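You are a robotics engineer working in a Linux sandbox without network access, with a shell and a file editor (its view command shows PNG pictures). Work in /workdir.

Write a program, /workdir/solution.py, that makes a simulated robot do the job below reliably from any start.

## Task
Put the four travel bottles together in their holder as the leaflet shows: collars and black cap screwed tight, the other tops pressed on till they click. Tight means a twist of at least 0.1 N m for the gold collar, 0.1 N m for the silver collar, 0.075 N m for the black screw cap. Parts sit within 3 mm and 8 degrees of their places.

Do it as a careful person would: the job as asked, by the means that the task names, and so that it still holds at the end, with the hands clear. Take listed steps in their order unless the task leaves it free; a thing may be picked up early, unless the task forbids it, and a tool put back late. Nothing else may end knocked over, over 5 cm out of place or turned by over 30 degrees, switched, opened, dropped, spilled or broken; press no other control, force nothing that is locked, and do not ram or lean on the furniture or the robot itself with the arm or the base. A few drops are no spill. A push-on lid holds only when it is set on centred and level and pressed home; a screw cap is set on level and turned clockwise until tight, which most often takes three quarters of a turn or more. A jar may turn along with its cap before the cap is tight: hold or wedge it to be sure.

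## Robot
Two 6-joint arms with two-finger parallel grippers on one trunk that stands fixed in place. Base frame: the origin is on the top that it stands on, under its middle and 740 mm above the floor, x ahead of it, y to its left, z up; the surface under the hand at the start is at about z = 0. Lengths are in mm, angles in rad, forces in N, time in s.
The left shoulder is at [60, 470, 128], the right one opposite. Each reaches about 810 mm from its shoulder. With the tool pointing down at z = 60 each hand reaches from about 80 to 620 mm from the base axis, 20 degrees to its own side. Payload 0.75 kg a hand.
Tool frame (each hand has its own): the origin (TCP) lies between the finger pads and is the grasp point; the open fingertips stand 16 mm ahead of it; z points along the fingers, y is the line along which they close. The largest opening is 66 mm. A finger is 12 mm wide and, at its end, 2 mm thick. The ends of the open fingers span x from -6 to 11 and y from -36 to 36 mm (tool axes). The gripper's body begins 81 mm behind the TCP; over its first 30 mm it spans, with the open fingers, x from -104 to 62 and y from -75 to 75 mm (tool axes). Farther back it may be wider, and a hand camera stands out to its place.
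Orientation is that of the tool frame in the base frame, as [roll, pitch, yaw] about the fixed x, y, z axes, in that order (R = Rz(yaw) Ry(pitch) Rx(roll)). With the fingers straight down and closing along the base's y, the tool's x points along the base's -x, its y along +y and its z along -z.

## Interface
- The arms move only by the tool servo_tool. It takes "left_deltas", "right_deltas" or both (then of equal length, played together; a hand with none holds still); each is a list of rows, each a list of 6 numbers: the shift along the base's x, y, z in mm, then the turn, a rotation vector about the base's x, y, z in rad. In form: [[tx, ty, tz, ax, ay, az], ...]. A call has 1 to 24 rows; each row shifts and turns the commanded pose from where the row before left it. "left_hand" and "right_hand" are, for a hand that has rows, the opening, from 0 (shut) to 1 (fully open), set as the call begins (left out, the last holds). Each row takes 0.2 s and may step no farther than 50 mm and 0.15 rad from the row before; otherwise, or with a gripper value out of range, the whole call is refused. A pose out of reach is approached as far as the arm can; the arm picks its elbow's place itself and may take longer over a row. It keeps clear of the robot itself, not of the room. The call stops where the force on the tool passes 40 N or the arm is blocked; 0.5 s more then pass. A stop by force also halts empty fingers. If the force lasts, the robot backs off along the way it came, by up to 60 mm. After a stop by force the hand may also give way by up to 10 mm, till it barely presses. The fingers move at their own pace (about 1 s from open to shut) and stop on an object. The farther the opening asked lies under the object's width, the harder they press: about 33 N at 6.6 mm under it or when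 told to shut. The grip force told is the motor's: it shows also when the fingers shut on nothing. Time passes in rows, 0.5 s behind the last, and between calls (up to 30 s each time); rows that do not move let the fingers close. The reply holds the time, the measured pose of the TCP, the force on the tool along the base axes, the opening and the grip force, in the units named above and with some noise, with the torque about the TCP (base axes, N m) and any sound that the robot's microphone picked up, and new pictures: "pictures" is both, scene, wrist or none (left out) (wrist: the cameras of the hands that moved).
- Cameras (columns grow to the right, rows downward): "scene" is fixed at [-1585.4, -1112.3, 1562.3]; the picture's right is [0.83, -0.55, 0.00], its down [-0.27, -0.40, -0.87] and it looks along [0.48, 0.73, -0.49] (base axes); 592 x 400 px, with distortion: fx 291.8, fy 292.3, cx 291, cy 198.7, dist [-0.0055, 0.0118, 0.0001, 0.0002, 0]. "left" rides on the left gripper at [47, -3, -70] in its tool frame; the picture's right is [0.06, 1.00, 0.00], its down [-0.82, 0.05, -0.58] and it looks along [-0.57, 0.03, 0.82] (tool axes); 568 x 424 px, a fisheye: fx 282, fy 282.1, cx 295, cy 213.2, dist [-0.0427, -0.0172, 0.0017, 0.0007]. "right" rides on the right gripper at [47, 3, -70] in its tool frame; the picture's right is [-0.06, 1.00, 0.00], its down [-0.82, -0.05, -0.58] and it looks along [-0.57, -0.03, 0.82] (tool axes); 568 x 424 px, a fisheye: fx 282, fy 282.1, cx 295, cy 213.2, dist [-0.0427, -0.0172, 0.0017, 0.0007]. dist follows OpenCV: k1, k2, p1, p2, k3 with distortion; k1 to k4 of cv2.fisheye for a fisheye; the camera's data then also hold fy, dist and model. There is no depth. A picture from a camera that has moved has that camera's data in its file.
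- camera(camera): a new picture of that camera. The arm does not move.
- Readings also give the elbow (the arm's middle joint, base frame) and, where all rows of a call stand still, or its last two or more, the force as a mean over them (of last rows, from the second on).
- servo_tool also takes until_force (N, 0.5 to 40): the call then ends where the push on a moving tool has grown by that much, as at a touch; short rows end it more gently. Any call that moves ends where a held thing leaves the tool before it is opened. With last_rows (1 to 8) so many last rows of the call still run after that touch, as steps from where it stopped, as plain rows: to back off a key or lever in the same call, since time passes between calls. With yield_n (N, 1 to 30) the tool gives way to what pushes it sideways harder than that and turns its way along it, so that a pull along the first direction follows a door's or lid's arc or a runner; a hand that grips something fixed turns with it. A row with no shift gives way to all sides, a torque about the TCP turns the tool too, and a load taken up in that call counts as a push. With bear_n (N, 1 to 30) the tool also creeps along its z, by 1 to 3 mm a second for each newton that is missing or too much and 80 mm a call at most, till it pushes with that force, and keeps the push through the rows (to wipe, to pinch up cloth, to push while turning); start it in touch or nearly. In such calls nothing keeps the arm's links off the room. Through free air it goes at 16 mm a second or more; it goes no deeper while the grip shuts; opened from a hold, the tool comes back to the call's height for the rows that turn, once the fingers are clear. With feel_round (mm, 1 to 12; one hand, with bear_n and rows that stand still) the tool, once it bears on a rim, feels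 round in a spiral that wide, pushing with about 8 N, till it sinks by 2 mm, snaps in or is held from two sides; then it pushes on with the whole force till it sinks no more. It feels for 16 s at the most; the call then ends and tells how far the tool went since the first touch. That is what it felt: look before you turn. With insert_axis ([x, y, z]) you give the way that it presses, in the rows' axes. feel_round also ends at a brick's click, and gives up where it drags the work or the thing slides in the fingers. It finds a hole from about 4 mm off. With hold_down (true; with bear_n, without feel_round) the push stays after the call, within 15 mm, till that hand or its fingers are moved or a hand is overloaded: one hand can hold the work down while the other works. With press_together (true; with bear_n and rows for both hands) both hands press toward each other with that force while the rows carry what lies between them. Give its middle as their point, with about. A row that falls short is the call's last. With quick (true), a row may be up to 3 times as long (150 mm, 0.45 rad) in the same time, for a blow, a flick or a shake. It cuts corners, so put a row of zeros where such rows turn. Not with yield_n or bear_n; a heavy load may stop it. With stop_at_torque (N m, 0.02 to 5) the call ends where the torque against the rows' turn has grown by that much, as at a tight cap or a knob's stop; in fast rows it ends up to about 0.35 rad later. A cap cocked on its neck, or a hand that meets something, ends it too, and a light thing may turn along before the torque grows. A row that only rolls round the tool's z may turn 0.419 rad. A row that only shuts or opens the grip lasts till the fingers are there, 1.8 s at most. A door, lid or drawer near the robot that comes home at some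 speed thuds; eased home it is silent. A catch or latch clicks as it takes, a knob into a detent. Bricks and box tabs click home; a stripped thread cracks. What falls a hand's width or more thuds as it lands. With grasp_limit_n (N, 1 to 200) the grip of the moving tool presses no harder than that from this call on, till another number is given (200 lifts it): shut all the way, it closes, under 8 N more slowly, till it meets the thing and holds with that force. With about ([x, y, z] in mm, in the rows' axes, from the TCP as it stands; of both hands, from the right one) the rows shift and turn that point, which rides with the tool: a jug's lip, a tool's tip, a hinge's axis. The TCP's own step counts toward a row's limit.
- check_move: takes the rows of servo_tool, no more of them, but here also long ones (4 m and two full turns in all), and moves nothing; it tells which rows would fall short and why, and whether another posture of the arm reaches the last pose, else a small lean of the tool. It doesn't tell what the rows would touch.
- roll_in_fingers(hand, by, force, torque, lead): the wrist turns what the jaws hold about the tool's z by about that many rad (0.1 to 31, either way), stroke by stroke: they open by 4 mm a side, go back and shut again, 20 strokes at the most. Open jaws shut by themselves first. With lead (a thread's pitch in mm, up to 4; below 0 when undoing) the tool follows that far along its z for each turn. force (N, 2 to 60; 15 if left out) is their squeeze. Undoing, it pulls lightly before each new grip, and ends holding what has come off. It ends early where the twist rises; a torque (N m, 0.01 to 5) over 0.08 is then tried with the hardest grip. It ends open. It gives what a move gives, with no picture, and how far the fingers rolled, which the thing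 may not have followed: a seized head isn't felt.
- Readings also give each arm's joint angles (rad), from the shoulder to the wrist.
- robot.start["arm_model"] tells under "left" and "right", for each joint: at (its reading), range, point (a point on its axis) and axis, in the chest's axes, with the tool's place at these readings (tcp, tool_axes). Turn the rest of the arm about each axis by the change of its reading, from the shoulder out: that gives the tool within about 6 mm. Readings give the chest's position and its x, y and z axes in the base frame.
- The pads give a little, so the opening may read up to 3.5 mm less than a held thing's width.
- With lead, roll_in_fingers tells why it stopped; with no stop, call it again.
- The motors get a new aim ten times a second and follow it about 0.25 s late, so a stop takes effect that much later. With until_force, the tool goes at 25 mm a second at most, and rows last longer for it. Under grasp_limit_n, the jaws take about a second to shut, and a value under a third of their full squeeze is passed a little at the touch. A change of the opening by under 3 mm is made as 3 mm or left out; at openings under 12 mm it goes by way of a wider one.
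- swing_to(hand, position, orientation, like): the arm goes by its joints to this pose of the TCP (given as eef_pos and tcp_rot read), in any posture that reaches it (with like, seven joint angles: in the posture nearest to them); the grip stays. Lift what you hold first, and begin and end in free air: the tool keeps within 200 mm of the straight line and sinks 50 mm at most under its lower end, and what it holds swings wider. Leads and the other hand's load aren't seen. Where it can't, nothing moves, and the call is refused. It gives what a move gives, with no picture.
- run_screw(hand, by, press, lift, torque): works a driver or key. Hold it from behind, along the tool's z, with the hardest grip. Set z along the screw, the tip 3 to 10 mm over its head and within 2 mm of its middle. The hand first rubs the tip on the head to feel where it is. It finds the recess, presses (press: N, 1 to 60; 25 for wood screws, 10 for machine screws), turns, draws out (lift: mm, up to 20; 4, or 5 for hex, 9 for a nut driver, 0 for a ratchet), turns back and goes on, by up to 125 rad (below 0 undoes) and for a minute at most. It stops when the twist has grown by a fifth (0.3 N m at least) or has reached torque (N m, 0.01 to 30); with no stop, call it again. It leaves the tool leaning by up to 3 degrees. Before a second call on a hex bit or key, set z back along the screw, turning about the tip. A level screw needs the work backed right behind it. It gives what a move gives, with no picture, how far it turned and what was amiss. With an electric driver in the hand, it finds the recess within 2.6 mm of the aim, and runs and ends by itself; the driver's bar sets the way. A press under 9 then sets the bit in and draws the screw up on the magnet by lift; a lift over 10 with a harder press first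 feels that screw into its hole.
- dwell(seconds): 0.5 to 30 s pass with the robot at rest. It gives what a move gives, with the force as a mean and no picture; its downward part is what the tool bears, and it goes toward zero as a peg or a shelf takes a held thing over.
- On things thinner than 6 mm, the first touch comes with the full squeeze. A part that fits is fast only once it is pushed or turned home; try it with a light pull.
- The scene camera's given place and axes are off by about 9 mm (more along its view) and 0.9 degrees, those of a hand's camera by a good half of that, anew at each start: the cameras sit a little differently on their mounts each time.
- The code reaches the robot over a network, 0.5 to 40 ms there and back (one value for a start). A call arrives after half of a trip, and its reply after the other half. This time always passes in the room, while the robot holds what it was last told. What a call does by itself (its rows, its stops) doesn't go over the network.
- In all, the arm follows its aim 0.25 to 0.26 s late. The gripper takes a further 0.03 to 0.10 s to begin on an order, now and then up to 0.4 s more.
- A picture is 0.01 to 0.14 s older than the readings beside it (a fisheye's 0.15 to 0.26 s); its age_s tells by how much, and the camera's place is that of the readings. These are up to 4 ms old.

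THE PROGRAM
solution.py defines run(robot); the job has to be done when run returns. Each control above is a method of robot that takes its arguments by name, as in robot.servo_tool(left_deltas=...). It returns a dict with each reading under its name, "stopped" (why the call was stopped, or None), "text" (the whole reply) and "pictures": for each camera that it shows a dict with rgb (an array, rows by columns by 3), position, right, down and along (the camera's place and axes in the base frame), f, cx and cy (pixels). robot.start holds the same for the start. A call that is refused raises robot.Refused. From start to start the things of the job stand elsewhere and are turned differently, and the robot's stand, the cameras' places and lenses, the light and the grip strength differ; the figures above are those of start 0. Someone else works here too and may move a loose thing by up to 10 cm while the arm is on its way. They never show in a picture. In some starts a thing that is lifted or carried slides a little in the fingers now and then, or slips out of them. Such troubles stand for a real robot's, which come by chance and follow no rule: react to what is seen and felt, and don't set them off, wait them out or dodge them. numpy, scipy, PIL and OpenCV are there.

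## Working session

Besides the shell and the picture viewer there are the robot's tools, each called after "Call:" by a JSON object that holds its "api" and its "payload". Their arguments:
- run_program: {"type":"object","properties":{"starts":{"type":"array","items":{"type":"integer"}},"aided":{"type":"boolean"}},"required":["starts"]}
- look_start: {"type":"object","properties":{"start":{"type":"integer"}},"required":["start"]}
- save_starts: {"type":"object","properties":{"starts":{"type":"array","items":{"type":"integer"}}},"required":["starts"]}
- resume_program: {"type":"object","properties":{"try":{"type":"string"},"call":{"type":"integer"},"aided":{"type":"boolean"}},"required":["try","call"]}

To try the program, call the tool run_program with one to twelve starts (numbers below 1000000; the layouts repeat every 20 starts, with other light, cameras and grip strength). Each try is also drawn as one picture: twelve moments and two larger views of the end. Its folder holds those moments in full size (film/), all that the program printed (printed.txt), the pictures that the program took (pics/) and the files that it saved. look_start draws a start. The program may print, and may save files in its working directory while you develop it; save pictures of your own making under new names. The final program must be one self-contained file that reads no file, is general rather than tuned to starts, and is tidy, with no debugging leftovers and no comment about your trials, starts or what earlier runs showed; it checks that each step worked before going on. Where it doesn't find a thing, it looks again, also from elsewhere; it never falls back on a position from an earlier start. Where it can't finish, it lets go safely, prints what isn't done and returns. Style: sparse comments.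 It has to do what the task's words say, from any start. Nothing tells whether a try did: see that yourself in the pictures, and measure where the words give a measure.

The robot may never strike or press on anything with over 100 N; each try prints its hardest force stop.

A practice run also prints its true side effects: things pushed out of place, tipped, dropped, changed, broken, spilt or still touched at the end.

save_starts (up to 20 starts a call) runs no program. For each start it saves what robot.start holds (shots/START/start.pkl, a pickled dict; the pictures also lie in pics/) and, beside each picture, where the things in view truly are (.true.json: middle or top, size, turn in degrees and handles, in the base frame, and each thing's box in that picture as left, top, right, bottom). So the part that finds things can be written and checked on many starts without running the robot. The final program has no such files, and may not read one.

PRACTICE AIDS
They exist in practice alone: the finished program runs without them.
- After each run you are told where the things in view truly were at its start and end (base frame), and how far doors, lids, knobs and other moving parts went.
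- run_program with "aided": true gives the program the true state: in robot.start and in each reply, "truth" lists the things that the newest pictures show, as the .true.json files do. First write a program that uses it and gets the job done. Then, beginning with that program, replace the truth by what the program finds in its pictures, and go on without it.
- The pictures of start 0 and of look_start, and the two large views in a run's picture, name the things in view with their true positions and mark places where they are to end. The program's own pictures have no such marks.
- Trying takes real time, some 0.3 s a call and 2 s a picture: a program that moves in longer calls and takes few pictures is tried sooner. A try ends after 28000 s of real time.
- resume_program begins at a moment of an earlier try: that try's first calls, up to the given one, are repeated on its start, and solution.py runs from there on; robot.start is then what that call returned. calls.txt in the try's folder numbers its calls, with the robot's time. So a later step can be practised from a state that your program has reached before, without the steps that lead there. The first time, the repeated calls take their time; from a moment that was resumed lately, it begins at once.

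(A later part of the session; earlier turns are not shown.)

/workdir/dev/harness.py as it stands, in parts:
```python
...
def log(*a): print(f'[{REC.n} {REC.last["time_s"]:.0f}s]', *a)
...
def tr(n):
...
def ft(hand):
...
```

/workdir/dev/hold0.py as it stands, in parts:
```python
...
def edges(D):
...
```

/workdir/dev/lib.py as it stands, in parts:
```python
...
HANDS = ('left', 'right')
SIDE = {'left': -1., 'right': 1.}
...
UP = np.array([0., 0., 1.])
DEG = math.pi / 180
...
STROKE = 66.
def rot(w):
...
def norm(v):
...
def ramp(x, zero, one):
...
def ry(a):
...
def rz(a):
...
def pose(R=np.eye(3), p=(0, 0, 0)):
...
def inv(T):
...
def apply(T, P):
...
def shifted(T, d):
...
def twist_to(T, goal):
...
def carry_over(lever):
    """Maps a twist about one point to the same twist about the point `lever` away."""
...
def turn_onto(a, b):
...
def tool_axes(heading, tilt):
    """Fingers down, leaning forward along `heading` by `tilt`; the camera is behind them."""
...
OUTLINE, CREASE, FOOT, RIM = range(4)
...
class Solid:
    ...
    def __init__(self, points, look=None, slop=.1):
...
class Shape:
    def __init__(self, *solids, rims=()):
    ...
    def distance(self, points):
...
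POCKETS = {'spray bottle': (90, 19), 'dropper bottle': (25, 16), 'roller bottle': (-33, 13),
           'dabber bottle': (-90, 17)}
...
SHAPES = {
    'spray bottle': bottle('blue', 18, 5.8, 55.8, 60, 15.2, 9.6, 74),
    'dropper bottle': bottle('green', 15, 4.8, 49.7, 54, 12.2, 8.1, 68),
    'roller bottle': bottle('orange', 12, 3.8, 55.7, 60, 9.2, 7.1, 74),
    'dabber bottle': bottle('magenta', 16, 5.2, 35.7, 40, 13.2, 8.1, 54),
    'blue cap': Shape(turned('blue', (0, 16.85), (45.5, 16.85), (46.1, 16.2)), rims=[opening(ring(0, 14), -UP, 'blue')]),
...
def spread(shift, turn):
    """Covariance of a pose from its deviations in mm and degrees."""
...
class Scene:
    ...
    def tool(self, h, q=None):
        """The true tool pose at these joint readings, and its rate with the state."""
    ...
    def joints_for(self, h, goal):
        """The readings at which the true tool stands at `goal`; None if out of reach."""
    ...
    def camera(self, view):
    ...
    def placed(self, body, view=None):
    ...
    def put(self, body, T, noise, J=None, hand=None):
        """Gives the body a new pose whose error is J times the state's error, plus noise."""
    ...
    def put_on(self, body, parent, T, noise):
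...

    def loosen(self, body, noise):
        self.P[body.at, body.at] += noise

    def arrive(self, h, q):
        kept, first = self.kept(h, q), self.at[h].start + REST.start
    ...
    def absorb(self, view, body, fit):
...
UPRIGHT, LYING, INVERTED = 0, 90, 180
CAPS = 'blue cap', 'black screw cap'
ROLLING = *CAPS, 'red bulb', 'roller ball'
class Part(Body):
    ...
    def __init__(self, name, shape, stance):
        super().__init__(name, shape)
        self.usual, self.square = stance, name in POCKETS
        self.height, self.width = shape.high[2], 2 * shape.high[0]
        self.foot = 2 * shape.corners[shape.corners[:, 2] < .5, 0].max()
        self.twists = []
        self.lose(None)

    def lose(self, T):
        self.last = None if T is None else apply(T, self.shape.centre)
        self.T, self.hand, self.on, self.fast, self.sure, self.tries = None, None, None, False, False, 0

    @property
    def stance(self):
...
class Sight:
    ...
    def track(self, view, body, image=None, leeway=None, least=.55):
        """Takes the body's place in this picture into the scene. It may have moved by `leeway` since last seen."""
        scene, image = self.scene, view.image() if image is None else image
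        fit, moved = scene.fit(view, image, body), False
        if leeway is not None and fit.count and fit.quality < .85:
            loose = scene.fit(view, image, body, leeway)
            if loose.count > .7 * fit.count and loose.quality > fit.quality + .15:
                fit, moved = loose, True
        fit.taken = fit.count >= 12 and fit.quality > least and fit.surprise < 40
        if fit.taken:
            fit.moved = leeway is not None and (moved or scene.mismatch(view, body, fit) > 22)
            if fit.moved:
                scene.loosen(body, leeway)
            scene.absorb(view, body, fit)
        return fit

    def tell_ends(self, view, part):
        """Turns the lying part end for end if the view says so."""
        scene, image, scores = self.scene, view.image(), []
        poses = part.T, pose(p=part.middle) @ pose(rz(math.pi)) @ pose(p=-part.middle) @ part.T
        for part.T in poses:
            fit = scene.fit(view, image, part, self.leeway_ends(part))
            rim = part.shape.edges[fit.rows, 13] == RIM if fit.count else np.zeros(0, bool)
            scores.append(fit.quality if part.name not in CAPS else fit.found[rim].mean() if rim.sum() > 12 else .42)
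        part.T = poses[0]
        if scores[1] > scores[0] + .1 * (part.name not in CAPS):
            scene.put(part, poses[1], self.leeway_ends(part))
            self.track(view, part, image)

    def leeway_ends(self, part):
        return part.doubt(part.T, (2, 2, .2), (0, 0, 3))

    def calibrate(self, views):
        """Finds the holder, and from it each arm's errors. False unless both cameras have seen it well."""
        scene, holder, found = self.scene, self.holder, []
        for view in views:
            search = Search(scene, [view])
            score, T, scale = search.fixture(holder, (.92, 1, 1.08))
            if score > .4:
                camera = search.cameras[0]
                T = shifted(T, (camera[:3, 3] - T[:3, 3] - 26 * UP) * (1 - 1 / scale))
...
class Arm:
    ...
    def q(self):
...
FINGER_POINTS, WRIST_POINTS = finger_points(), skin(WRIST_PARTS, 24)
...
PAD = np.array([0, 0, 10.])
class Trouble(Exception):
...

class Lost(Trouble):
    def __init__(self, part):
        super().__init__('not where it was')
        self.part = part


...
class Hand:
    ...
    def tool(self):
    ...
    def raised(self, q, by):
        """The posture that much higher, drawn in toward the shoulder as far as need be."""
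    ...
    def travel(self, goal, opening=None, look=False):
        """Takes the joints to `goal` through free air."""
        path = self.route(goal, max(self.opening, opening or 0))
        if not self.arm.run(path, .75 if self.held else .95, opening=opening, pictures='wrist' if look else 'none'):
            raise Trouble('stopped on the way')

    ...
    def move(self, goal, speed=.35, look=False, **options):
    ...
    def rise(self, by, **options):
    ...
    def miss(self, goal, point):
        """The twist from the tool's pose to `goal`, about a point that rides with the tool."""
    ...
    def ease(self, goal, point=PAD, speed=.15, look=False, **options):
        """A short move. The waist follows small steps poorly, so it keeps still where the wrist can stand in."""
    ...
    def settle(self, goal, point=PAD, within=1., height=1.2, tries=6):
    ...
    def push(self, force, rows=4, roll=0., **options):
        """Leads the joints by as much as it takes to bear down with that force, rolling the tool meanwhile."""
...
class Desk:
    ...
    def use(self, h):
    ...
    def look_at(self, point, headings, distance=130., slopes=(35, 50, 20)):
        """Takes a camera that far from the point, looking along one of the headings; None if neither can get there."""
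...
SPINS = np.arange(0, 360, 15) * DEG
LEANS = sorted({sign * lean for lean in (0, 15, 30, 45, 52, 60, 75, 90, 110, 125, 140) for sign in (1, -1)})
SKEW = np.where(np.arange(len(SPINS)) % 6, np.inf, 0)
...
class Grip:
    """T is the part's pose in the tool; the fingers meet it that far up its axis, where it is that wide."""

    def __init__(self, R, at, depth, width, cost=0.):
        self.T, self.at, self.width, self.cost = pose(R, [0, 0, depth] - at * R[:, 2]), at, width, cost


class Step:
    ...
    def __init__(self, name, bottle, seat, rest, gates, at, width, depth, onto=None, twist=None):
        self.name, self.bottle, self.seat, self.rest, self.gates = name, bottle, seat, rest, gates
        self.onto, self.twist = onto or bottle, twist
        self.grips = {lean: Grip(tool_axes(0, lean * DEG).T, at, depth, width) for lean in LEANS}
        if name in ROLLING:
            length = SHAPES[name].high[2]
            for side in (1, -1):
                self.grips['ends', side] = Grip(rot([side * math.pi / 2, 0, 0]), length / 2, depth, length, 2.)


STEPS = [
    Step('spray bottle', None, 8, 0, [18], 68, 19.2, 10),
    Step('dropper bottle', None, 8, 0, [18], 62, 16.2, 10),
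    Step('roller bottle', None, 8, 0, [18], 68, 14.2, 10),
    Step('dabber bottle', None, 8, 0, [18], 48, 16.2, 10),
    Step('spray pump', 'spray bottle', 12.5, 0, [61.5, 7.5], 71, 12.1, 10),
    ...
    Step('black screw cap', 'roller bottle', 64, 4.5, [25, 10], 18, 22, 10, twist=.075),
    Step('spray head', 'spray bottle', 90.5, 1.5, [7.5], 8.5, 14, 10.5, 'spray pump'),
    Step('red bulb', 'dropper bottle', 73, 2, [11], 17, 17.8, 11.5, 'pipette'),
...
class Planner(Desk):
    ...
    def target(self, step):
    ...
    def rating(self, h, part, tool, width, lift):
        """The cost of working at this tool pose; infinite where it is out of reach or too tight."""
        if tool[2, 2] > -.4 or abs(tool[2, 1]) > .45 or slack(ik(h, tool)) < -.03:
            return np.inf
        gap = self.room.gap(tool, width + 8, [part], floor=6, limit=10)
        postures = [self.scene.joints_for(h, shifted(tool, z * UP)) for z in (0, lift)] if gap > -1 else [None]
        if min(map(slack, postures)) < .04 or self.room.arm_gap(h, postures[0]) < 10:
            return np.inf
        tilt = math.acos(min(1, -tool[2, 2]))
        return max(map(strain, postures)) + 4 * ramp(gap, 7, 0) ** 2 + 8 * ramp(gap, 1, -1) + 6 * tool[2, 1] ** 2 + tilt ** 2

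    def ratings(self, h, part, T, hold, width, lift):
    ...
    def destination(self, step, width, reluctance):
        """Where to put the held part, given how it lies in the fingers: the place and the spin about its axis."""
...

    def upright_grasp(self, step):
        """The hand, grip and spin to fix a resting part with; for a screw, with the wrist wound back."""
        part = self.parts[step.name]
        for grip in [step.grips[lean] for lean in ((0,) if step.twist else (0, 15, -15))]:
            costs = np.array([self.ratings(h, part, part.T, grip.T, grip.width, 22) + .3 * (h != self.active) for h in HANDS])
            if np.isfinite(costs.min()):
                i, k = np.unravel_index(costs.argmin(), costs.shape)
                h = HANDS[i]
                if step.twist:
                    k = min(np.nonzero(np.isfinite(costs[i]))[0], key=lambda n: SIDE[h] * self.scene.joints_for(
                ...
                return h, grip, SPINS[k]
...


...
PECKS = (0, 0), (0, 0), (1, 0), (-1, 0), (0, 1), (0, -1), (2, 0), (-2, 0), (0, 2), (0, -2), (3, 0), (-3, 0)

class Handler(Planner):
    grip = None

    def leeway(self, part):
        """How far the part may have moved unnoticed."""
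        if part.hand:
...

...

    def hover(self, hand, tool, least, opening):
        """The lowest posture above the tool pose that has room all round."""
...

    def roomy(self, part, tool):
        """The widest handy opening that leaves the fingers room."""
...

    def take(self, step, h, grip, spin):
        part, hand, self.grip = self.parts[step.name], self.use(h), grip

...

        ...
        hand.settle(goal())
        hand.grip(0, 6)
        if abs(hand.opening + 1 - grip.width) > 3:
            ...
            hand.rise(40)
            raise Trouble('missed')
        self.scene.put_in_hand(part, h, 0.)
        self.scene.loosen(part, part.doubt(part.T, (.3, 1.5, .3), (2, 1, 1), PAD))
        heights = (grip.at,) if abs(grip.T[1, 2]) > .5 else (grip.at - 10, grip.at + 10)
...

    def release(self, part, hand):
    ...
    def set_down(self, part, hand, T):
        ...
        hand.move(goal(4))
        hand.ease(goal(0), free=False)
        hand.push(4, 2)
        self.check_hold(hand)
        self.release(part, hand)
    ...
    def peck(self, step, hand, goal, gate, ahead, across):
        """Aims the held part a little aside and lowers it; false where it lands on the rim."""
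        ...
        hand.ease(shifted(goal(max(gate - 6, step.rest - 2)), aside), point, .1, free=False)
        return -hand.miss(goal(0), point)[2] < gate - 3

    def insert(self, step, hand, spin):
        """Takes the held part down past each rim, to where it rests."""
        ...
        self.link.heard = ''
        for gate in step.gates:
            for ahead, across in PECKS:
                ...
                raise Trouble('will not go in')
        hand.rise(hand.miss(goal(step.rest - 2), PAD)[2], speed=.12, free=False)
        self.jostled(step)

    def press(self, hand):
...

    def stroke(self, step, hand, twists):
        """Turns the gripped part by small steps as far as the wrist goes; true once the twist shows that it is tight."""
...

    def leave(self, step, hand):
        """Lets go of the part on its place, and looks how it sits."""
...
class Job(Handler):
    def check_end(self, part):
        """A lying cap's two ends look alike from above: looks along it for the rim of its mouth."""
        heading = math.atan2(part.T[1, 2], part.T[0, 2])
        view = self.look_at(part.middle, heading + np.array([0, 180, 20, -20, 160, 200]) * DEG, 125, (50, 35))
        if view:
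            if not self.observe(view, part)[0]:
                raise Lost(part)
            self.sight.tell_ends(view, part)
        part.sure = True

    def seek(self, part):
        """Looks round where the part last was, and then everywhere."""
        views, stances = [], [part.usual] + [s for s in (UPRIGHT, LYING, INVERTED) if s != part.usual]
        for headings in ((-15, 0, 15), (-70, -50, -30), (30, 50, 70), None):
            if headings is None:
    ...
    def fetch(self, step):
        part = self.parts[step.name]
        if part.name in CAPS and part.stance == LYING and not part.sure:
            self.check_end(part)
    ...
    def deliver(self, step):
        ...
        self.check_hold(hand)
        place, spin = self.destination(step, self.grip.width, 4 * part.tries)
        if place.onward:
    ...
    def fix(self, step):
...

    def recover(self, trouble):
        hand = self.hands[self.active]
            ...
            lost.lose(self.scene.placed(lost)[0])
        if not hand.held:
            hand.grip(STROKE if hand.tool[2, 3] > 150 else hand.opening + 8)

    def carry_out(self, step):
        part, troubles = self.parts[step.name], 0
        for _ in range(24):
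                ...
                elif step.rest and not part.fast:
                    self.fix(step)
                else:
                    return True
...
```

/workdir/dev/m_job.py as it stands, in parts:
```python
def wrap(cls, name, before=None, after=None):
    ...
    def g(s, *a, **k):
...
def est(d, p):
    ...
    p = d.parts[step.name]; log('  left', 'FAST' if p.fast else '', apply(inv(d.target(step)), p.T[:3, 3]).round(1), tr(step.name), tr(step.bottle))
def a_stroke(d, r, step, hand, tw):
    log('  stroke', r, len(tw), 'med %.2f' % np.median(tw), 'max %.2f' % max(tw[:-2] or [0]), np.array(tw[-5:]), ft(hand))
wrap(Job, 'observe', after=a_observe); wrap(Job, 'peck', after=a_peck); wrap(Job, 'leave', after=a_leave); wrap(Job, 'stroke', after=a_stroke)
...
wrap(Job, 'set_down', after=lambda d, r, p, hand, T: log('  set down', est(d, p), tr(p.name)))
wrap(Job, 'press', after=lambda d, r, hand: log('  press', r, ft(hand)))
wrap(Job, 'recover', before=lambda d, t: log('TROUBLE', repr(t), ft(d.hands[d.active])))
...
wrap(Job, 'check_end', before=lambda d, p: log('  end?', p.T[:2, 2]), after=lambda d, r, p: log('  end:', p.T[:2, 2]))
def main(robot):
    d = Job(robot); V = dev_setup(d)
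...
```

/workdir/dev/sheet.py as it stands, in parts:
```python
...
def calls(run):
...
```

```bash
cd /workdir && python dev/tt.py 015_start7 47 62 'roller bottle' all | cut -c1-140; grep -B3 -A3 "left the tool" runs/014_start0/out.txt runs/014_start14/out.txt | cut -c1-200; python dev/tt.py 015_start12 46 50 'roller bottle' all | cut -c1-140
```

```text
47 l [291.4  -3.1 112.6] [-2  1 -6] 33.7 -
48 l [180.1 310.5 107.3] [ 2 -6  3] 33.7 (179 307 z0 y-55 t0)
49 l [179.6 310.4  88.8] [2 1 5] 33.7 (179 307 z0 y-55 t0)
50 l [179.5 310.2  74.4] [0 0 5] 33.7 (179 307 z0 y-55 t0)
51 l [179.9 309.7  76.4] [-1  0 -6] 33.7 (179 307 z0 y-55 t0)
52 l [180.  309.5  77.5] [-2  2  0] 12.7 (175 308 z0 y-24 t1)
53 l [179.  310.1 106.4] [ 1  1 -6] 12.7 (174 309 z29 y-24 t1)
54 l [291.4 -60.4 133.3] [ 1 -2  4] 12.7 (289 -61 z59 y-60 t2)
55 l [292.3 -59.2 109.3] [ 0 -3  4] 12.7 (291 -60 z35 y-63 t2)
56 l [292.  -59.2 106.1] [ 3 -4  4] 12.7 (291 -59 z32 y-63 t2)
57 l [292.3 -58.4  99.9] [ 2 -6  6] 12.7 (291 -59 z26 y-63 t2)
58 l [293.  -63.9  99.4] [ 2 -6 16] 12.8 (292 -63 z25 y-63 t3)
59 l [292.8 -64.4  99.2] [ 3 -8  1] 12.7 (292 -63 z25 y-63 t3)
60 l [292.9 -64.8  99.1] [  6 -13   2] 31.8 (288 -64 z23 y-64 t10)
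61 l [293.3 -64.9 130.8] [ 0  0 -6] 31.7 (268 -72 z19 y-68 t66)
62 l [290.6 -51.7  81.2] [-5 15 -1] 65.7 (268 -72 z19 y-68 t66)
runs/014_start0/out.txt-[218 399s]   turn 9.60 z -4.0 lead 8 F[-4 -9  2] M[ 0.15 -0.03  0.3 ] op 25.6 16N (290 10 z73 yaw14 tilt0) (290 10 z8 yaw178 tilt0) 
runs/014_start0/out.txt-[219 401s]   turn 10.30 z -3.6 lead 8 F[ 3  1 15] M[-0.3   0.19  0.32] op 23.0 16N (290 13 z73 yaw15 tilt3) (290 11 z8 yaw179 tilt3) 
runs/014_start0/out.txt-[220 403s]   turn 10.98 z -1.7 lead 14 F[-2  0 15] M[0.01 0.01 0.23] op 14.4 13N (291 16 z72 yaw15 tilt6) (291 13 z8 yaw180 tilt6) 
runs/014_start0/out.txt:   STOP 221 servo_tool stopped in row 5 (right hand): the held thing left the tool; the commanded pose is now the measured one
runs/014_start0/out.txt-[221 404s]   turn 11.55 z -4.4 lead -0 F[0 1 0] M[ 0.08  0.03 -0.16] op 0.0 26N (293 16 z73 yaw15 tilt6) (291 13 z8 yaw180 tilt6) 
runs/014_start0/out.txt-[222 406s]   turn 12.23 z -5.1 lead 12 F[ 1  5 12] M[ 0.1  -0.11  0.12] op 0.0 26N (293 14 z73 yaw14 tilt5) (292 12 z8 yaw179 tilt5) 
runs/014_start0/out.txt-[223 408s]   turn 12.92 z -8.3 lead 14 F[ 1  6 10] M[-0.11 -0.05  0.15] op 0.0 26N (292 10 z73 yaw14 tilt2) (291 10 z8 yaw179 tilt2) 
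--
runs/014_start14/out.txt-[208 408s]   turn 9.67 z -5.5 lead 12 F[0 0 6] M[ 0.13 -0.07  0.18] op 26.5 15N (289 60 z73 yaw150 tilt1) (289 60 z8 yaw-91 tilt1) 
runs/014_start14/out.txt-[209 410s]   turn 10.35 z -3.6 lead 16 F[ 3 -6  8] M[ 0.03 -0.05  0.25] op 24.8 14N (286 62 z73 yaw150 tilt4) (288 61 z8 yaw-90 tilt4) 
runs/014_start14/out.txt-[210 412s]   turn 11.05 z -0.2 lead 5 F[  5 -13   6] M[0.27 0.1  0.11] op 7.8 9N (284 66 z73 yaw150 tilt8) (287 63 z8 yaw-90 tilt8) 
runs/014_start14/out.txt:   STOP 211 servo_tool stopped in row 2 (left hand): the held thing left the tool; the commanded pose is now the measured one
runs/014_start14/out.txt-[211 413s]   turn 11.27 z 0.7 lead 0 F[0 0 0] M[ 0.08  0.07 -0.11] op 0.0 21N (284 66 z73 yaw150 tilt8) (287 63 z8 yaw-90 tilt8) 
runs/014_start14/out.txt-[212 415s]   turn 11.95 z -1.4 lead 18 F[ 0 -4  8] M[0.15 0.09 0.09] op 0.0 21N (285 66 z73 yaw151 tilt8) (288 63 z8 yaw-90 tilt8) 
runs/014_start14/out.txt-[213 416s]   turn 12.64 z -4.6 lead 12 F[ 2 -5  8] M[0.14 0.04 0.07] op 0.0 20N (290 66 z72 yaw150 tilt6) (290 63 z8 yaw-90 tilt6) 
--
runs/014_start14/out.txt-[314 592s]   turn 11.71 z -14.0 lead 16 F[-1  2  8] M[0.15 0.01 0.21] op 22.7 14N (290 -5 z67 yaw-54 tilt0) (290 -5 z8 yaw87 tilt0) 
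runs/014_start14/out.txt-[315 594s]   turn 12.39 z -13.4 lead 12 F[0 1 4] M[-0.24 -0.36  0.14] op 18.7 14N (289 -4 z67 yaw-53 tilt1) (290 -4 z8 yaw88 tilt1) 
runs/014_start14/out.txt-[316 595s]   turn 13.08 z -10.1 lead 11 F[-1  0  7] M[-0.04 -0.27  0.14] op 5.2 16N (289 5 z66 yaw-51 tilt10) (289 -1 z8 yaw90 tilt10) 
runs/014_start14/out.txt:   STOP 317 servo_tool stopped in row 2 (left hand): the held thing left the tool; the commanded pose is now the measured one
runs/014_start14/out.txt-[328 623s]   turn 13.78 z -9.0 lead 5 F[  0 -10  12] M[-0.06  0.04  0.09] op 23.7 15N (305 -1 z69 yaw42 tilt15) (297 -3 z11 yaw90 tilt15) 
runs/014_start14/out.txt-[329 625s]   turn 14.48 z -16.5 lead -0 F[-2 -9  7] M[ 0.07 -0.02  0.02] op 0.0 21N (306 0 z69 yaw37 tilt16) (297 -2 z11 yaw90 tilt16) 
runs/014_start14/out.txt-[330 627s]   turn 15.18 z -21.9 lead -1 F[-1 -6 10] M[ 0.29 -0.25  0.13] op 0.0 22N (306 -4 z68 yaw38 tilt16) (297 -4 z11 yaw90 tilt16) 
46 l [321.4  98.4  92.1] [ 0 -2  4] 34.0 (324 101 z0 y-160 t0)
47 l [320.5  98.   76.5] [ 0 -1  4] 34.0 (324 101 z0 y-160 t0)
48 l [321.   97.1  75.9] [ 2 -4  5] 23.0 (325 98 z0 y-141 t5)
49 l [321.3  97.8  75.6] [ 0 -1  2] 31.9 (322 100 z0 y-141 t0)
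50 l [320.   98.9 114.5] [ 0 -1 -6] 31.9 (322 100 z0 y-141 t0)
```

```bash
cd /workdir && cat > /tmp/s.py <<'E'
import sys; sys.path.insert(0,'/workdir/dev')
from sheet import calls
import numpy as np
run,a,b=sys.argv[1],int(sys.argv[2]),int(sys.argv[3])
for i,(n,k,r) in enumerate(calls(run)):
    if a<=i<=b and 'time_s' in r:
        h='left' if 'left_deltas' in k else 'right'
        print(i,h[0],r[h+'_eef_pos'],'q6 %.2f'%r[h+'_joint angles'][6],np.round(r[h+'_ft_force']).astype(int),r[h+'_moment'][2],r[h+'_opening'])
E
python /tmp/s.py 015_start17 338 368; grep -n "stroke" runs/015_start*/out.txt | cut -c1-150
```

```text
338 l [244.8, 92.3, 100.6] q6 2.85 [-1 -2  4] 0.13 42.1
339 l [246.1, 93.0, 84.9] q6 2.85 [ 1 -1  4] 0.04 42.1
340 l [246.0, 92.9, 84.2] q6 2.85 [ 1 -1  4] 0.14 22.7
341 l [245.9, 93.0, 84.1] q6 2.66 [ 0 -1  6] 0.1 22.7
342 l [245.9, 93.1, 83.9] q6 2.46 [-1  1  5] 0.1 22.7
343 l [245.9, 93.2, 83.8] q6 2.26 [-2  4  4] 0.13 22.7
344 l [245.8, 93.2, 83.7] q6 2.08 [0 0 4] 0.11 22.7
345 l [245.7, 93.4, 83.6] q6 1.89 [-1  0  4] 0.1 22.7
346 l [245.6, 93.4, 83.5] q6 1.70 [0 0 4] 0.12 22.7
347 l [245.5, 93.6, 83.3] q6 1.50 [0 0 5] 0.1 22.7
348 l [245.5, 93.8, 83.2] q6 1.31 [-1  1  4] 0.1 22.7
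349 l [245.7, 94.3, 83.1] q6 1.11 [-2  4  5] 0.12 22.7
350 l [245.8, 94.5, 82.9] q6 0.91 [-1  3  5] 0.16 22.7
351 l [245.8, 94.9, 82.9] q6 0.72 [-1  2  5] 0.14 22.7
352 l [245.6, 95.7, 82.7] q6 0.52 [-1  2  5] 0.15 22.7
353 l [245.8, 95.9, 82.5] q6 0.33 [-3  5  4] 0.13 22.7
354 l [246.0, 96.1, 82.3] q6 0.13 [-1  0  5] 0.12 22.4
355 l [246.2, 96.6, 82.4] q6 -0.06 [-3  4  5] 0.14 22.4
356 l [246.8, 97.4, 82.5] q6 -0.25 [-2  6  5] 0.21 22.4
357 l [247.1, 97.4, 82.5] q6 -0.31 [0 2 7] 0.19 22.4
358 l [247.7, 97.8, 82.5] q6 -0.50 [-1  3  5] 0.2 22.4
359 l [248.0, 97.8, 82.5] q6 -0.55 [-2  5  5] 0.15 22.4
360 l [249.1, 97.9, 82.8] q6 -0.75 [-2  4  3] 0.17 22.4
361 l [250.4, 97.6, 82.8] q6 -0.94 [-1  4  4] 0.21 22.4
362 l [250.7, 97.5, 82.9] q6 -0.99 [-2  4  4] 0.12 22.4
363 l [251.7, 97.4, 82.6] q6 -1.17 [-3  5  3] 0.4 22.4
364 l [251.7, 96.7, 82.6] q6 -1.22 [-3  5  5] 0.36 22.1
365 l [251.8, 96.6, 83.0] q6 -1.19 [-3  9 -5] -0.2 22.1
366 l [252.0, 96.6, 83.5] q6 -1.19 [-3  7 -5] -0.06 22.1
367 l [252.1, 97.1, 83.6] q6 -1.19 [-2  6 -2] -0.04 42.1
368 l [252.5, 96.7, 118.6] q6 -1.18 [ 0 -1 -5] -0.03 42.1
runs/015_start0/out.txt:203:[318 500s]   stroke False 30 med 0.14 max 0.19 [0.13 0.13 0.14 0.07 0.15] F[ -7 -14   5] M[ 0.25 -0.07  0.15] op 25.9 33N
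runs/015_start0/out.txt:206:[351 544s]   stroke True 52 med 0.14 max 0.20 [0.15 0.09 0.2  0.31 0.39] F[0 0 1] M[-0.12 -0.09 -0.14] op 25.6 33N
runs/015_start0/out.txt:214:[407 619s]   stroke False 29 med 0.14 max 0.18 [0.1  0.12 0.1  0.14 0.15] F[ 3 -8  9] M[-0.25 -0.02  0.15] op 22.7 33N
runs/015_start0/out.txt:218:[440 661s]   stroke True 50 med 0.14 max 0.18 [0.13 0.08 0.07 0.33 0.3 ] F[-5  9 -5] M[-0.2  -0.07 -0.07] op 22.3 34N
runs/015_start0/out.txt:253:[503 770s]   stroke False 30 med 0.14 max 0.18 [0.11 0.11 0.11 0.14 0.14] F[1 0 8] M[-0.07  0.05  0.14] op 20.2 33N
runs/015_start0/out.txt:259:[532 810s]   stroke True 50 med 0.14 max 0.19 [0.19 0.14 0.17 0.24 0.3 ] F[-3 -4 -3] M[ 0.17 -0.02 -0.14] op 20.9 33N
runs/015_start1/out.txt:126:[251 458s]   stroke False 28 med 0.12 max 0.19 [0.09 0.08 0.13 0.08 0.09] F[-1  1  6] M[-0.01  0.07  0.09] op 25.4 27N
runs/015_start1/out.txt:129:[286 503s]   stroke True 52 med 0.13 max 0.19 [0.16 0.16 0.19 0.37 0.5 ] F[-1  3  0] M[ 0.01  0.01 -0.13] op 25.6 27N
runs/015_start1/out.txt:152:[347 589s]   stroke False 28 med 0.12 max 0.17 [0.13 0.11 0.12 0.14 0.09] F[-1  1  6] M[0.   0.04 0.09] op 23.0 27N
runs/015_start14/out.txt:104:[221 388s]   stroke False 29 med 0.12 max 0.15 [0.14 0.12 0.11 0.08 0.11] F[-1  1  7] M[-0.36  0.11  0.11] op 26.2 27N
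runs/015_start14/out.txt:107:[253 429s]   stroke True 51 med 0.12 max 0.16 [0.07 0.13 0.1  0.38 0.4 ] F[  5 -10   3] M[ 0.2   0.01 -0.13] op 25.6 26N
runs/015_start14/out.txt:116:[309 502s]   stroke False 29 med 0.11 max 0.15 [0.09 0.13 0.1  0.1  0.08] F[ 3 -5  7] M[-0.03 -0.02  0.08] op 22.9 27N
runs/015_start14/out.txt:119:[344 546s]   stroke True 54 med 0.11 max 0.19 [0.17 0.11 0.19 0.25 0.3 ] F[  8 -13   4] M[ 0.12  0.05 -0.15] op 22.5 27N
runs/015_start14/out.txt:134:[409 641s]   stroke False 30 med 0.14 max 0.18 [0.15 0.16 0.15 0.17 0.19] F[1 2 6] M[-0.07 -0.04  0.19] op 21.0 28N
runs/015_start14/out.txt:140:[443 684s]   stroke True 54 med 0.15 max 0.24 [0.17 0.22 0.24 0.26 0.25] F[-4 -5  0] M[ 0.17 -0.04 -0.18] op 20.6 26N
runs/015_start17/out.txt:223:[248 437s]   stroke False 30 med 0.13 max 0.18 [0.16 0.13 0.16 0.13 0.16] F[-3  4  7] M[ 0.01 -0.11  0.16] op 25.4 33N
runs/015_start17/out.txt:230:[279 478s]   stroke True 52 med 0.13 max 0.21 [0.16 0.21 0.13 0.26 0.28] F[ 2 -3 -2] M[-0.13 -0.07 -0.14] op 26.2 33N
runs/015_start17/out.txt:251:[332 548s]   stroke False 30 med 0.15 max 0.19 [0.16 0.13 0.12 0.15 0.16] F[-3  4  5] M[-0.11 -0.11  0.16] op 23.0 32N
runs/015_start17/out.txt:254:[365 591s]   stroke True 54 med 0.14 max 0.21 [0.17 0.21 0.12 0.4  0.36] F[-3  9 -5] M[-0.27 -0.13 -0.2 ] op 22.1 33N
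```

```bash
cd /workdir && cp -r src /tmp/src_015 && python - <<'E'
import re
def sub(f,a,b,n=1):
    s=open(f).read(); assert s.count(a)>=1,(f,a); open(f,'w').write(s.replace(a,b) if n==0 else s.replace(a,b,n))
f='src/i_plan.py'
sub(f,'''    def __init__(self, R, at, depth, width, cost=0.):
        self.T, self.at, self.width, self.cost = pose(R, [0, 0, depth] - at * R[:, 2]), at, width, cost
''','''    def __init__(self, R, at, depth, width, cost=0., aside=0.):
        self.T, self.at, self.width, self.cost = pose(R, [aside, 0, depth] - at * R[:, 2]), at, width, cost

    def clears(self, shape):
        """Whether the fingers keep off the wider pieces of the part."""
        wider = [solid for solid in shape.solids if solid.corners[:, 0].max() > self.width / 2 + .5]
        points = apply(inv(self.T), FINGER_POINTS + [0, self.width / 2, 0])
        return not wider or Shape(*wider).distance(points).min() > 2.5
''')
sub(f,'''        self.grips = {lean: Grip(tool_axes(0, lean * DEG).T, at, depth, width) for lean in LEANS}
        if name in ROLLING:
            length = SHAPES[name].high[2]
            for side in (1, -1):
                self.grips['ends', side] = Grip(rot([side * math.pi / 2, 0, 0]), length / 2, depth, length, 2.)
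''','''        shape, self.grips = SHAPES[name], {}
        length = shape.high[2]
        for lean in LEANS:
            R = tool_axes(0, lean * DEG).T
            grips = [grip for grip in (Grip(R, at + up, depth, width) for up in range(4)) if grip.clears(shape)]
            if grips:
                self.grips[lean] = grips[0]
            if name in POCKETS and abs(lean) > 40:
                self.grips['body', lean] = Grip(R, .55 * length - 4, 8, 2 * shape.high[0], 1 + SKEW)
        for side in (1, -1) if name in ROLLING else ():
            self.grips['ends', side] = Grip(rot([side * math.pi / 2, 0, 0]), length / 2, depth, length, 2.)
        self.pushes = [Grip(tool_axes(0, lean * DEG).T, length, 16, 6, aside=2.5) for lean in (0, 10, -10)]
''')
sub(f,'''[18], 68, 19.2, 10)''','''[18], 69.5, 19.2, 11.5)''')
sub(f,'''[18], 62, 16.2, 10)''','''[18], 63.5, 16.2, 11.5)''')
sub(f,'''[18], 68, 14.2, 10)''','''[18], 69.5, 14.2, 11.5)''')
sub(f,'''[18], 48, 16.2, 10)''','''[18], 49.5, 16.2, 11.5)''')
sub(f,"90.5, 1.5, [7.5]","91, 6, [7]")
sub(f,'''        return max(map(strain, postures)) + 4 * ramp(gap, 7, 0) ** 2 + 8 * ramp(gap, 1, -1) + 6 * tool[2, 1] ** 2 + tilt ** 2
''','''        tightness = 4 * ramp(gap, 7, 0) ** 2 + 8 * ramp(gap, 1, -1)
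        return max(map(strain, postures)) + tightness + 6 * tool[2, 1] ** 2 + .5 * tilt + .6 * tilt ** 2
''')
s=open(f).read(); i=s.index('    def upright_grasp')
open(f,'w').write(s[:i]+'''    def approach(self, step, grips, wound=False):
        """The hand, grip and spin for a part on its place, by the first grip that will do; if asked, wound back."""
        part = self.parts[step.name]
        for grip in grips:
            costs = np.array([self.ratings(h, part, part.T, grip.T, grip.width, 22) + .3 * (h != self.active)
                              for h in HANDS])
            if np.isfinite(costs.min()):
                i, k = np.unravel_index(costs.argmin(), costs.shape)
                h = HANDS[i]
                if wound:
                    k = min(np.nonzero(np.isfinite(costs[i]))[0], key=lambda n: SIDE[h] * self.scene.joints_for(
                        h, part.T @ pose(rz(SPINS[n])) @ inv(grip.T))[5])
                return h, grip, SPINS[k]
        raise Trouble('no way to grip it')
''')

f='src/d_sight.py'
sub(f,'''                scene.loosen(body, leeway)
            scene.absorb(view, body, fit)
        return fit
''','''                self.loosen(body, leeway)
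            scene.absorb(view, body, fit)
        return fit

    def loosen(self, body, noise):
        """The body may have moved, with all that is on it."""
        rows = np.zeros((len(self.scene.P), 6))
        for part in [body] + [p for p in self.parts.values() if p.on is body]:
            rows[part.at] = carry_over(part.T[:3, 3] - body.T[:3, 3])
        self.scene.P += rows @ noise @ rows.T
''')
s=open(f).read(); i=s.index('    def tell_ends'); j=s.index('    def calibrate')
open(f,'w').write(s[:i]+'''    def tell_ends(self, view, part):
        """Turns the cap end for end if the rim of its mouth shows at the other end."""
        scene, image, scores = self.scene, view.image(), []
        poses = part.T, part.T @ pose(ry(math.pi), part.height * UP)
        doubts = [part.doubt(T, (2, 2, .2), (0, 0, 3)) for T in poses]
        for part.T, doubt in zip(poses, doubts):
            fit = scene.fit(view, image, part, doubt)
            rim = part.shape.edges[fit.rows, 13] == RIM if fit.count else np.zeros(0, bool)
            scores.append(fit.found[rim].mean() if rim.sum() > 12 else .42)
        part.T = poses[0]
        if scores[1] > scores[0]:
            scene.put(part, poses[1], doubts[1])
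            self.track(view, part, image)

'''+s[j:])
f='src/d_scene.py'
sub(f,'''    def loosen(self, body, noise):
        self.P[body.at, body.at] += noise

''','')
f='src/j_handle.py'
s=open(f).read(); i=s.index('    def leeway'); j=s.index('    def hover')
open(f,'w').write(s[:i]+'''    def leeways(self, part):
        """How far the part may have moved unnoticed: likely, and at most."""
        if part.hand:
            doubt = part.doubt(part.T, (2, .3, 2), (.7, 6, 3 * part.square), PAD)
        elif part.on is self.sight.holder:
            doubt = spread((.7, .7, .3), (1.2, 1.2, 2))
        elif part.on is self.sight.rack:
            doubt = part.doubt(part.T, (1, 1, 2), (1, 1, 0))
        elif part.on:
            return [spread((.2, .2, 1.5), 0)]
        else:
            doubt = part.doubt(part.T, (2, 2, .2), (0, 0, 5 * (part.square or part.stance == LYING)))
        return doubt, 9 * doubt

    def observe(self, view, *focus):
        """Updates the scene from the view; tells which of the parts in focus were seen."""
        sight, image, eye = self.sight, view.image(), self.scene.camera(view)[0][:3, 3]
        if view.openings[view.h] > STROKE - .5:
            sight.track(view, self.scene.jaws[view.h], image)
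        for body in (sight.holder, sight.rack):
            if norm(body.T[:3, 3] - eye) < 330:
                sight.track(view, body, image)
        return [any(sight.track(view, part, image, leeway, least).taken
                    for leeway, least in zip(self.leeways(part), (.5, .6))) for part in focus]

    def stack(self, step):
        """The step's bottle and what is on it."""
        return [p for p in self.parts.values() if p.on and (step.bottle or step.name) in (p.name, p.on.name)]

    def watch(self, step, view):
        """Observes the step's part along with what it goes onto; true if the part was seen."""
        part = self.parts[step.name]
        near = [p for p in self.stack(step) if p is not part and norm(p.middle - self.scene.camera(view)[0][:3, 3]) < 220]
        return self.observe(view, *near, part)[-1]

    def jostled(self, step):
        """A touched bottle may have shifted in its pocket."""
        bottle = self.parts[step.bottle or step.name]
        if bottle.on:
            self.sight.loosen(bottle, spread((.6, .6, 0), (0, 0, 1)))

'''+s[j:])
s=open(f).read(); i=s.index('    def take'); j=s.index('        hand.grip(0, 6)')
open(f,'w').write(s[:i]+'''    def come_to(self, step, h, grip, spin, opening=None):
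        """Brings the hand to the part from above, looking as it goes."""
        part, hand, self.grip = self.parts[step.name], self.use(h), grip

        def goal(z=0.):
            return shifted(part.T @ pose(rz(spin)) @ inv(grip.T), z * UP)

        planned, opening = goal(), opening or self.roomy(part, goal())
        hand.travel(self.hover(hand, planned, 30, opening), opening, look=True)
        for height in (part.height - grip.at + 9 if part.stance == UPRIGHT else part.width / 2 + 10, None):
            if not self.watch(step, hand.view()) and part.on is not self.base(step):
                raise Lost(part)
            if norm(twist_to(planned, goal()) / [9, 9, 9, .25, .25, .25]) > 1:
                raise Trouble('not as it was')
            if height:
                hand.move(goal(height), look=True)
        return hand, goal

    def take(self, step, h, grip, spin):
        part, (hand, goal) = self.parts[step.name], self.come_to(step, h, grip, spin)
        opening = hand.opening
        hand.ease(goal(), speed=.2)
        hand.settle(goal())
'''+s[j:])
sub(f,'''            raise Trouble('missed')
''','''            raise Lost(part) if part.on is self.base(step) and not self.in_place(step) else Trouble('missed')
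''')
sub(f,"self.scene.loosen(part,","self.sight.loosen(part,")
sub(f,'''        return -hand.miss(goal(0), point)[2] < gate - 3
''','''        return -hand.miss(goal(0), point)[2] < max(gate - 3, step.rest + 3)
''')
s=open(f).read(); i=s.index("        for gate in step.gates:"); j=s.index('    def stroke')
open(f,'w').write(s[:i]+'''        if all(any(self.peck(step, hand, goal, gate, *aside) for aside in PECKS) for gate in step.gates):
            hand.rise(hand.miss(goal(step.rest - 2), PAD)[2], speed=.12, free=False)
            self.jostled(step)
            if -hand.miss(goal(0), PAD)[2] < step.rest + 5:
                return
        hand.rise(hand.miss(goal(step.gates[0] + 15), PAD)[2], speed=.2, free=False)
        raise Trouble('will not go in')

    def press(self, hand, forces, travel):
        """Bears down harder and harder till the part clicks, or the hand has sunk that far."""
        lowest = hand.tool[2, 3] - travel
        for force in forces:
            if 'snap' in self.link.heard or hand.tool[2, 3] < lowest or not hand.push(force, 3):
                break
        return 'snap' in self.link.heard

'''+s[j:])
sub(f,'''free=False)
        return -hand.miss''','''free=False)
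        self.jostled(step)
        return -hand.miss''')
sub(f,'''            hand.rise(hand.miss(goal(step.rest - 2), PAD)[2], speed=.12, free=False)
            self.jostled(step)
''','''            hand.rise(hand.miss(goal(step.rest - 2), PAD)[2], speed=.12, free=False)
''')
s=open(f).read(); i=s.index("    def leave")
open(f,'w').write(s[:i]+'''    def seat(self, step):
        """Notes the part as sitting on its place."""
        part, base = self.parts[step.name], self.base(step)
        turn = round(math.atan2(*(inv(base.T) @ part.T)[1::-1, 0]) / (math.pi / 2)) * math.pi / 2
        above = 0 if part.fast else step.rest * max(0, 1 - part.turned / FULL_TURN)
        noise = spread((.6, .6, .1), (.2, .2, 2)) if part.square else spread((.3, .3, 1), (.5, .5, 0))
        self.scene.put_on(part, base, inv(base.T) @ self.target(step) @ pose(rz(turn), above * UP), noise)
        part.on = base

    def in_place(self, step):
        """Looks for the part on its place from the side."""
        view = self.look_at(self.parts[step.name].middle, np.arange(-90, 91, 30) * DEG)
        return bool(view) and self.watch(step, view)

    def leave(self, step, hand):
        """Lets go of the part on its place, and looks how it sits."""
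        part = self.parts[step.name]
        if part.hand:
            self.release(part, hand)
        self.seat(step)
        self.jostled(step)
        hand.rise(35, look=True)
        if not (self.watch(step, hand.view()) or step.twist or part.fast or self.in_place(step)):
            raise Lost(part)
''')
s=open(f).read(); i=s.index("    def stroke"); j=s.index("    def seat")
open(f,'w').write(s[:i]+'''    def stroke(self, step, hand):
        """Turns the gripped part by small steps as far as the wrist goes; true once the twist shows that it is tight."""
        part, side, gripped = self.parts[step.name], SIDE[hand.h], hand.opening
        twists, over = part.twists, 0
        while side * hand.arm.q[5] < 2.7 and hand.opening > gripped - 1.5:
            running = np.median(twists) if len(twists) > 3 else .15
            roll = .06 if twists and twists[-1] > running + .06 else .2
            if not hand.push(4, 2, roll, still=0):
                break
            part.turned += roll
            twists.append(self.link.reply[hand.h + '_moment'][2])
            excess = twists[-1] - running - step.twist
            over = over + 1 + (excess > .06) if excess > .01 else 0
            if over >= 4:
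                hand.push(0, 1, -.05)
                return True
        return False

'''+s[j:])
sub(f,"\n\n\nclass Handler","\nFULL_TURN = 10.\n\n\nclass Handler")
f='src/d_sight.py'
sub(f,'''        self.twists = []
        self.lose(None)''','''        self.lose(None)''')
sub(f,'''None, None, None, False, False, 0
''','''None, None, None, False, False, 0
        self.twists, self.turned = [], 0.
''')
f='src/k_job.py'
s=open(f).read(); i=s.index("    def check_end"); j=s.index("    def seek")
open(f,'w').write(s[:i]+'''    def check_end(self, part):
        """A cap's two ends look alike from afar: looks closely for the rim of its mouth."""
        if part.stance == LYING:
            headings = math.atan2(part.T[1, 2], part.T[0, 2]) + np.array([0, 180, 20, -20, 160, 200]) * DEG
            view = self.look_at(part.middle, headings, 125, (50, 35))
        else:
            view = self.look_at(part.middle, np.arange(-90, 91, 30) * DEG, 140, (35, 20))
        if view:
            if not self.observe(view, part)[0]:
                raise Lost(part)
            self.sight.tell_ends(view, part)
            part.sure = True

'''+s[j:])
sub(f,"if part.name in CAPS and part.stance == LYING and not part.sure:","if part.name in CAPS and not part.sure:")
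s=open(f).read(); i=s.index("        place, spin = self.destination"); j=s.index("    def recover")
open(f,'w').write(s[:i]+'''        place, spin = self.destination(step, self.grip.width, 8 * part.tries)
        if place.onward:
            part.sure, part.tries = part.sure and not part.tries, 0
            return self.set_down(part, hand, place.T @ pose(rz(spin)))
        part.tries += 1
        self.insert(step, hand, spin)
        if step.rest and not step.twist:
            part.fast = self.press(hand, (10, 16, 22) if hand.tool[2, 2] < -.98 else (), step.rest + 2)
        self.leave(step, hand)

    def screw(self, step):
        hand = self.take(step, *self.approach(step, [step.grips[0]], wound=True))
        self.parts[step.name].fast = self.stroke(step, hand)
        self.leave(step, hand)

    def click(self, step):
        """Presses the part home with the fingertips."""
        self.link.heard = ''
        hand, goal = self.come_to(step, *self.approach(step, step.pushes), opening=step.pushes[0].width)
        hand.ease(goal(4))
        hand.settle(goal(4), height=2)
        hand.ease(goal(-1.5), speed=.1, free=False)
        self.parts[step.name].fast = self.press(hand, (10, 16, 22, 28, 33), step.rest + 6)
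        hand.push(0, 1)
        self.leave(step, hand)

    def askew(self, step):
        return step.rest and self.base(step).T[2, 2] < math.cos(2.5 * DEG)

    def straighten(self, step):
        """Frees a bottle that has jammed aslant in its pocket, by its top."""
        part, bottle = self.parts[step.name], next(s for s in STEPS if s.name == step.bottle)
        hand = self.take(step, *self.approach(step, [step.grips[lean] for lean in (0, 15, -15)]))
        T = self.scene.placed(part)[0]
        level = pose(turn_onto(T[:3, 2], UP) @ T[:3, :3], self.target(bottle)[:3, 3] + step.seat * UP) @ inv(part.T)
        hand.ease(shifted(level, 3 * UP), free=False)
        hand.settle(shifted(level, 3 * UP))
        hand.ease(level, free=False)
        for other in STEPS:
            if self.parts[other.name] in self.stack(step):
                self.seat(other)
        self.leave(step, hand)

'''+s[j:])
sub(f,'''                    self.fix(step)
''','''                    self.screw(step) if step.twist else self.click(step)
                elif self.askew(step) and straightened < 2:
                    straightened += 1
                    self.straighten(step)
''')
sub(f,"part, troubles = self.parts[step.name], 0","part, troubles, straightened = self.parts[step.name], 0, 0")
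sub(f,'''        if not hand.held:
            hand.grip(STROKE if hand.tool[2, 3] > 150 else hand.opening + 8)
''','''        if not hand.held:
            hand.grip(STROKE if hand.tool[2, 3] > 150 else hand.opening + 8)
        if isinstance(trouble, Blocked):
            hand.arm.run([hand.raised(hand.arm.q, 30)], .3, free=False)
''')
f='src/g_hand.py'
sub(f,'''class Lost(Trouble):''','''class Blocked(Trouble):
    pass


class Lost(Trouble):''')
sub(f,"raise Trouble('stopped on the way')","raise Blocked('stopped on the way')")
f='dev/m_job.py'
sub(f,'''def a_stroke(d, r, step, hand, tw):
    log('  stroke', r, len(tw),''','''def a_stroke(d, r, step, hand):
    tw = d.parts[step.name].twists; log('  stroke', r, len(tw), '%.1frad' % d.parts[step.name].turned,''')
sub(f,"after=lambda d, r, hand: log('  press', r, ft(hand))","after=lambda d, r, hand, *a: log('  press', r, ft(hand))")
sub(f,"def main(","wrap(Job, 'click', before=lambda d, st: log(st.name, 'click', est(d, d.parts[st.name]), tr(st.name)))\nwrap(Job, 'straighten', before=lambda d, st: log(st.name, 'straighten', est(d, d.base(st)), tr(st.bottle)))\ndef main(")
E
python build.py dev/m_job.py && cd dev && python -c "
from lib import *
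for s in STEPS: print(s.name, {k:g.at for k,g in s.grips.items() if not isinstance(k,tuple)}) if s.name not in ROLLING else None
"
```

```text
spray bottle {-75: 70.5, -60: 70.5, -52: 70.5, -45: 70.5, -30: 69.5, -15: 69.5, 0: 69.5, 15: 69.5, 30: 71.5}
dropper bottle {-75: 64.5, -60: 64.5, -52: 64.5, -45: 64.5, -30: 63.5, -15: 63.5, 0: 63.5, 15: 63.5, 30: 65.5}
roller bottle {-75: 70.5, -60: 70.5, -52: 70.5, -45: 70.5, -30: 69.5, -15: 69.5, 0: 69.5, 15: 69.5, 30: 71.5}
dabber bottle {-75: 50.5, -60: 50.5, -52: 50.5, -45: 50.5, -30: 49.5, -15: 49.5, 0: 49.5, 15: 49.5, 30: 51.5}
spray pump {-75: 74, -60: 74, -52: 74, -45: 74, -30: 74, -15: 73, 0: 72, 15: 74}
pipette {-75: 70, -60: 70, -52: 70, -45: 70, -30: 70, -15: 69, 0: 68, 15: 70}
glass stopper {-140: 54, -125: 54, -110: 54, -90: 54, -75: 54, -60: 54, -52: 54, -45: 54, -30: 54, -15: 54, 0: 54, 15: 54, 30: 54, 45: 54, 52: 54, 60: 54, 75: 54, 90: 54, 110: 54, 125: 54, 140: 54}
gold collar {-75: 12, -60: 12, -52: 12, -45: 12, -30: 12, -15: 11, 0: 10, 15: 12}
silver collar {-140: 8.5, -125: 8.5, -110: 8.5, -90: 8.5, -75: 8.5, -60: 8.5, -52: 8.5, -45: 8.5, -30: 8.5, -15: 8.5, 0: 8.5, 15: 8.5, 30: 8.5, 45: 8.5, 52: 8.5, 60: 8.5, 75: 8.5, 90: 8.5, 110: 8.5, 125: 8.5, 140: 8.5}
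spray head {-140: 8.5, -125: 8.5, -110: 8.5, -90: 8.5, -75: 8.5, -60: 8.5, -52: 8.5, -45: 8.5, -30: 8.5, -15: 8.5, 0: 8.5, 15: 8.5, 30: 8.5, 45: 8.5, 52: 8.5, 60: 8.5, 75: 8.5, 90: 8.5, 110: 8.5, 125: 8.5, 140: 8.5}
```

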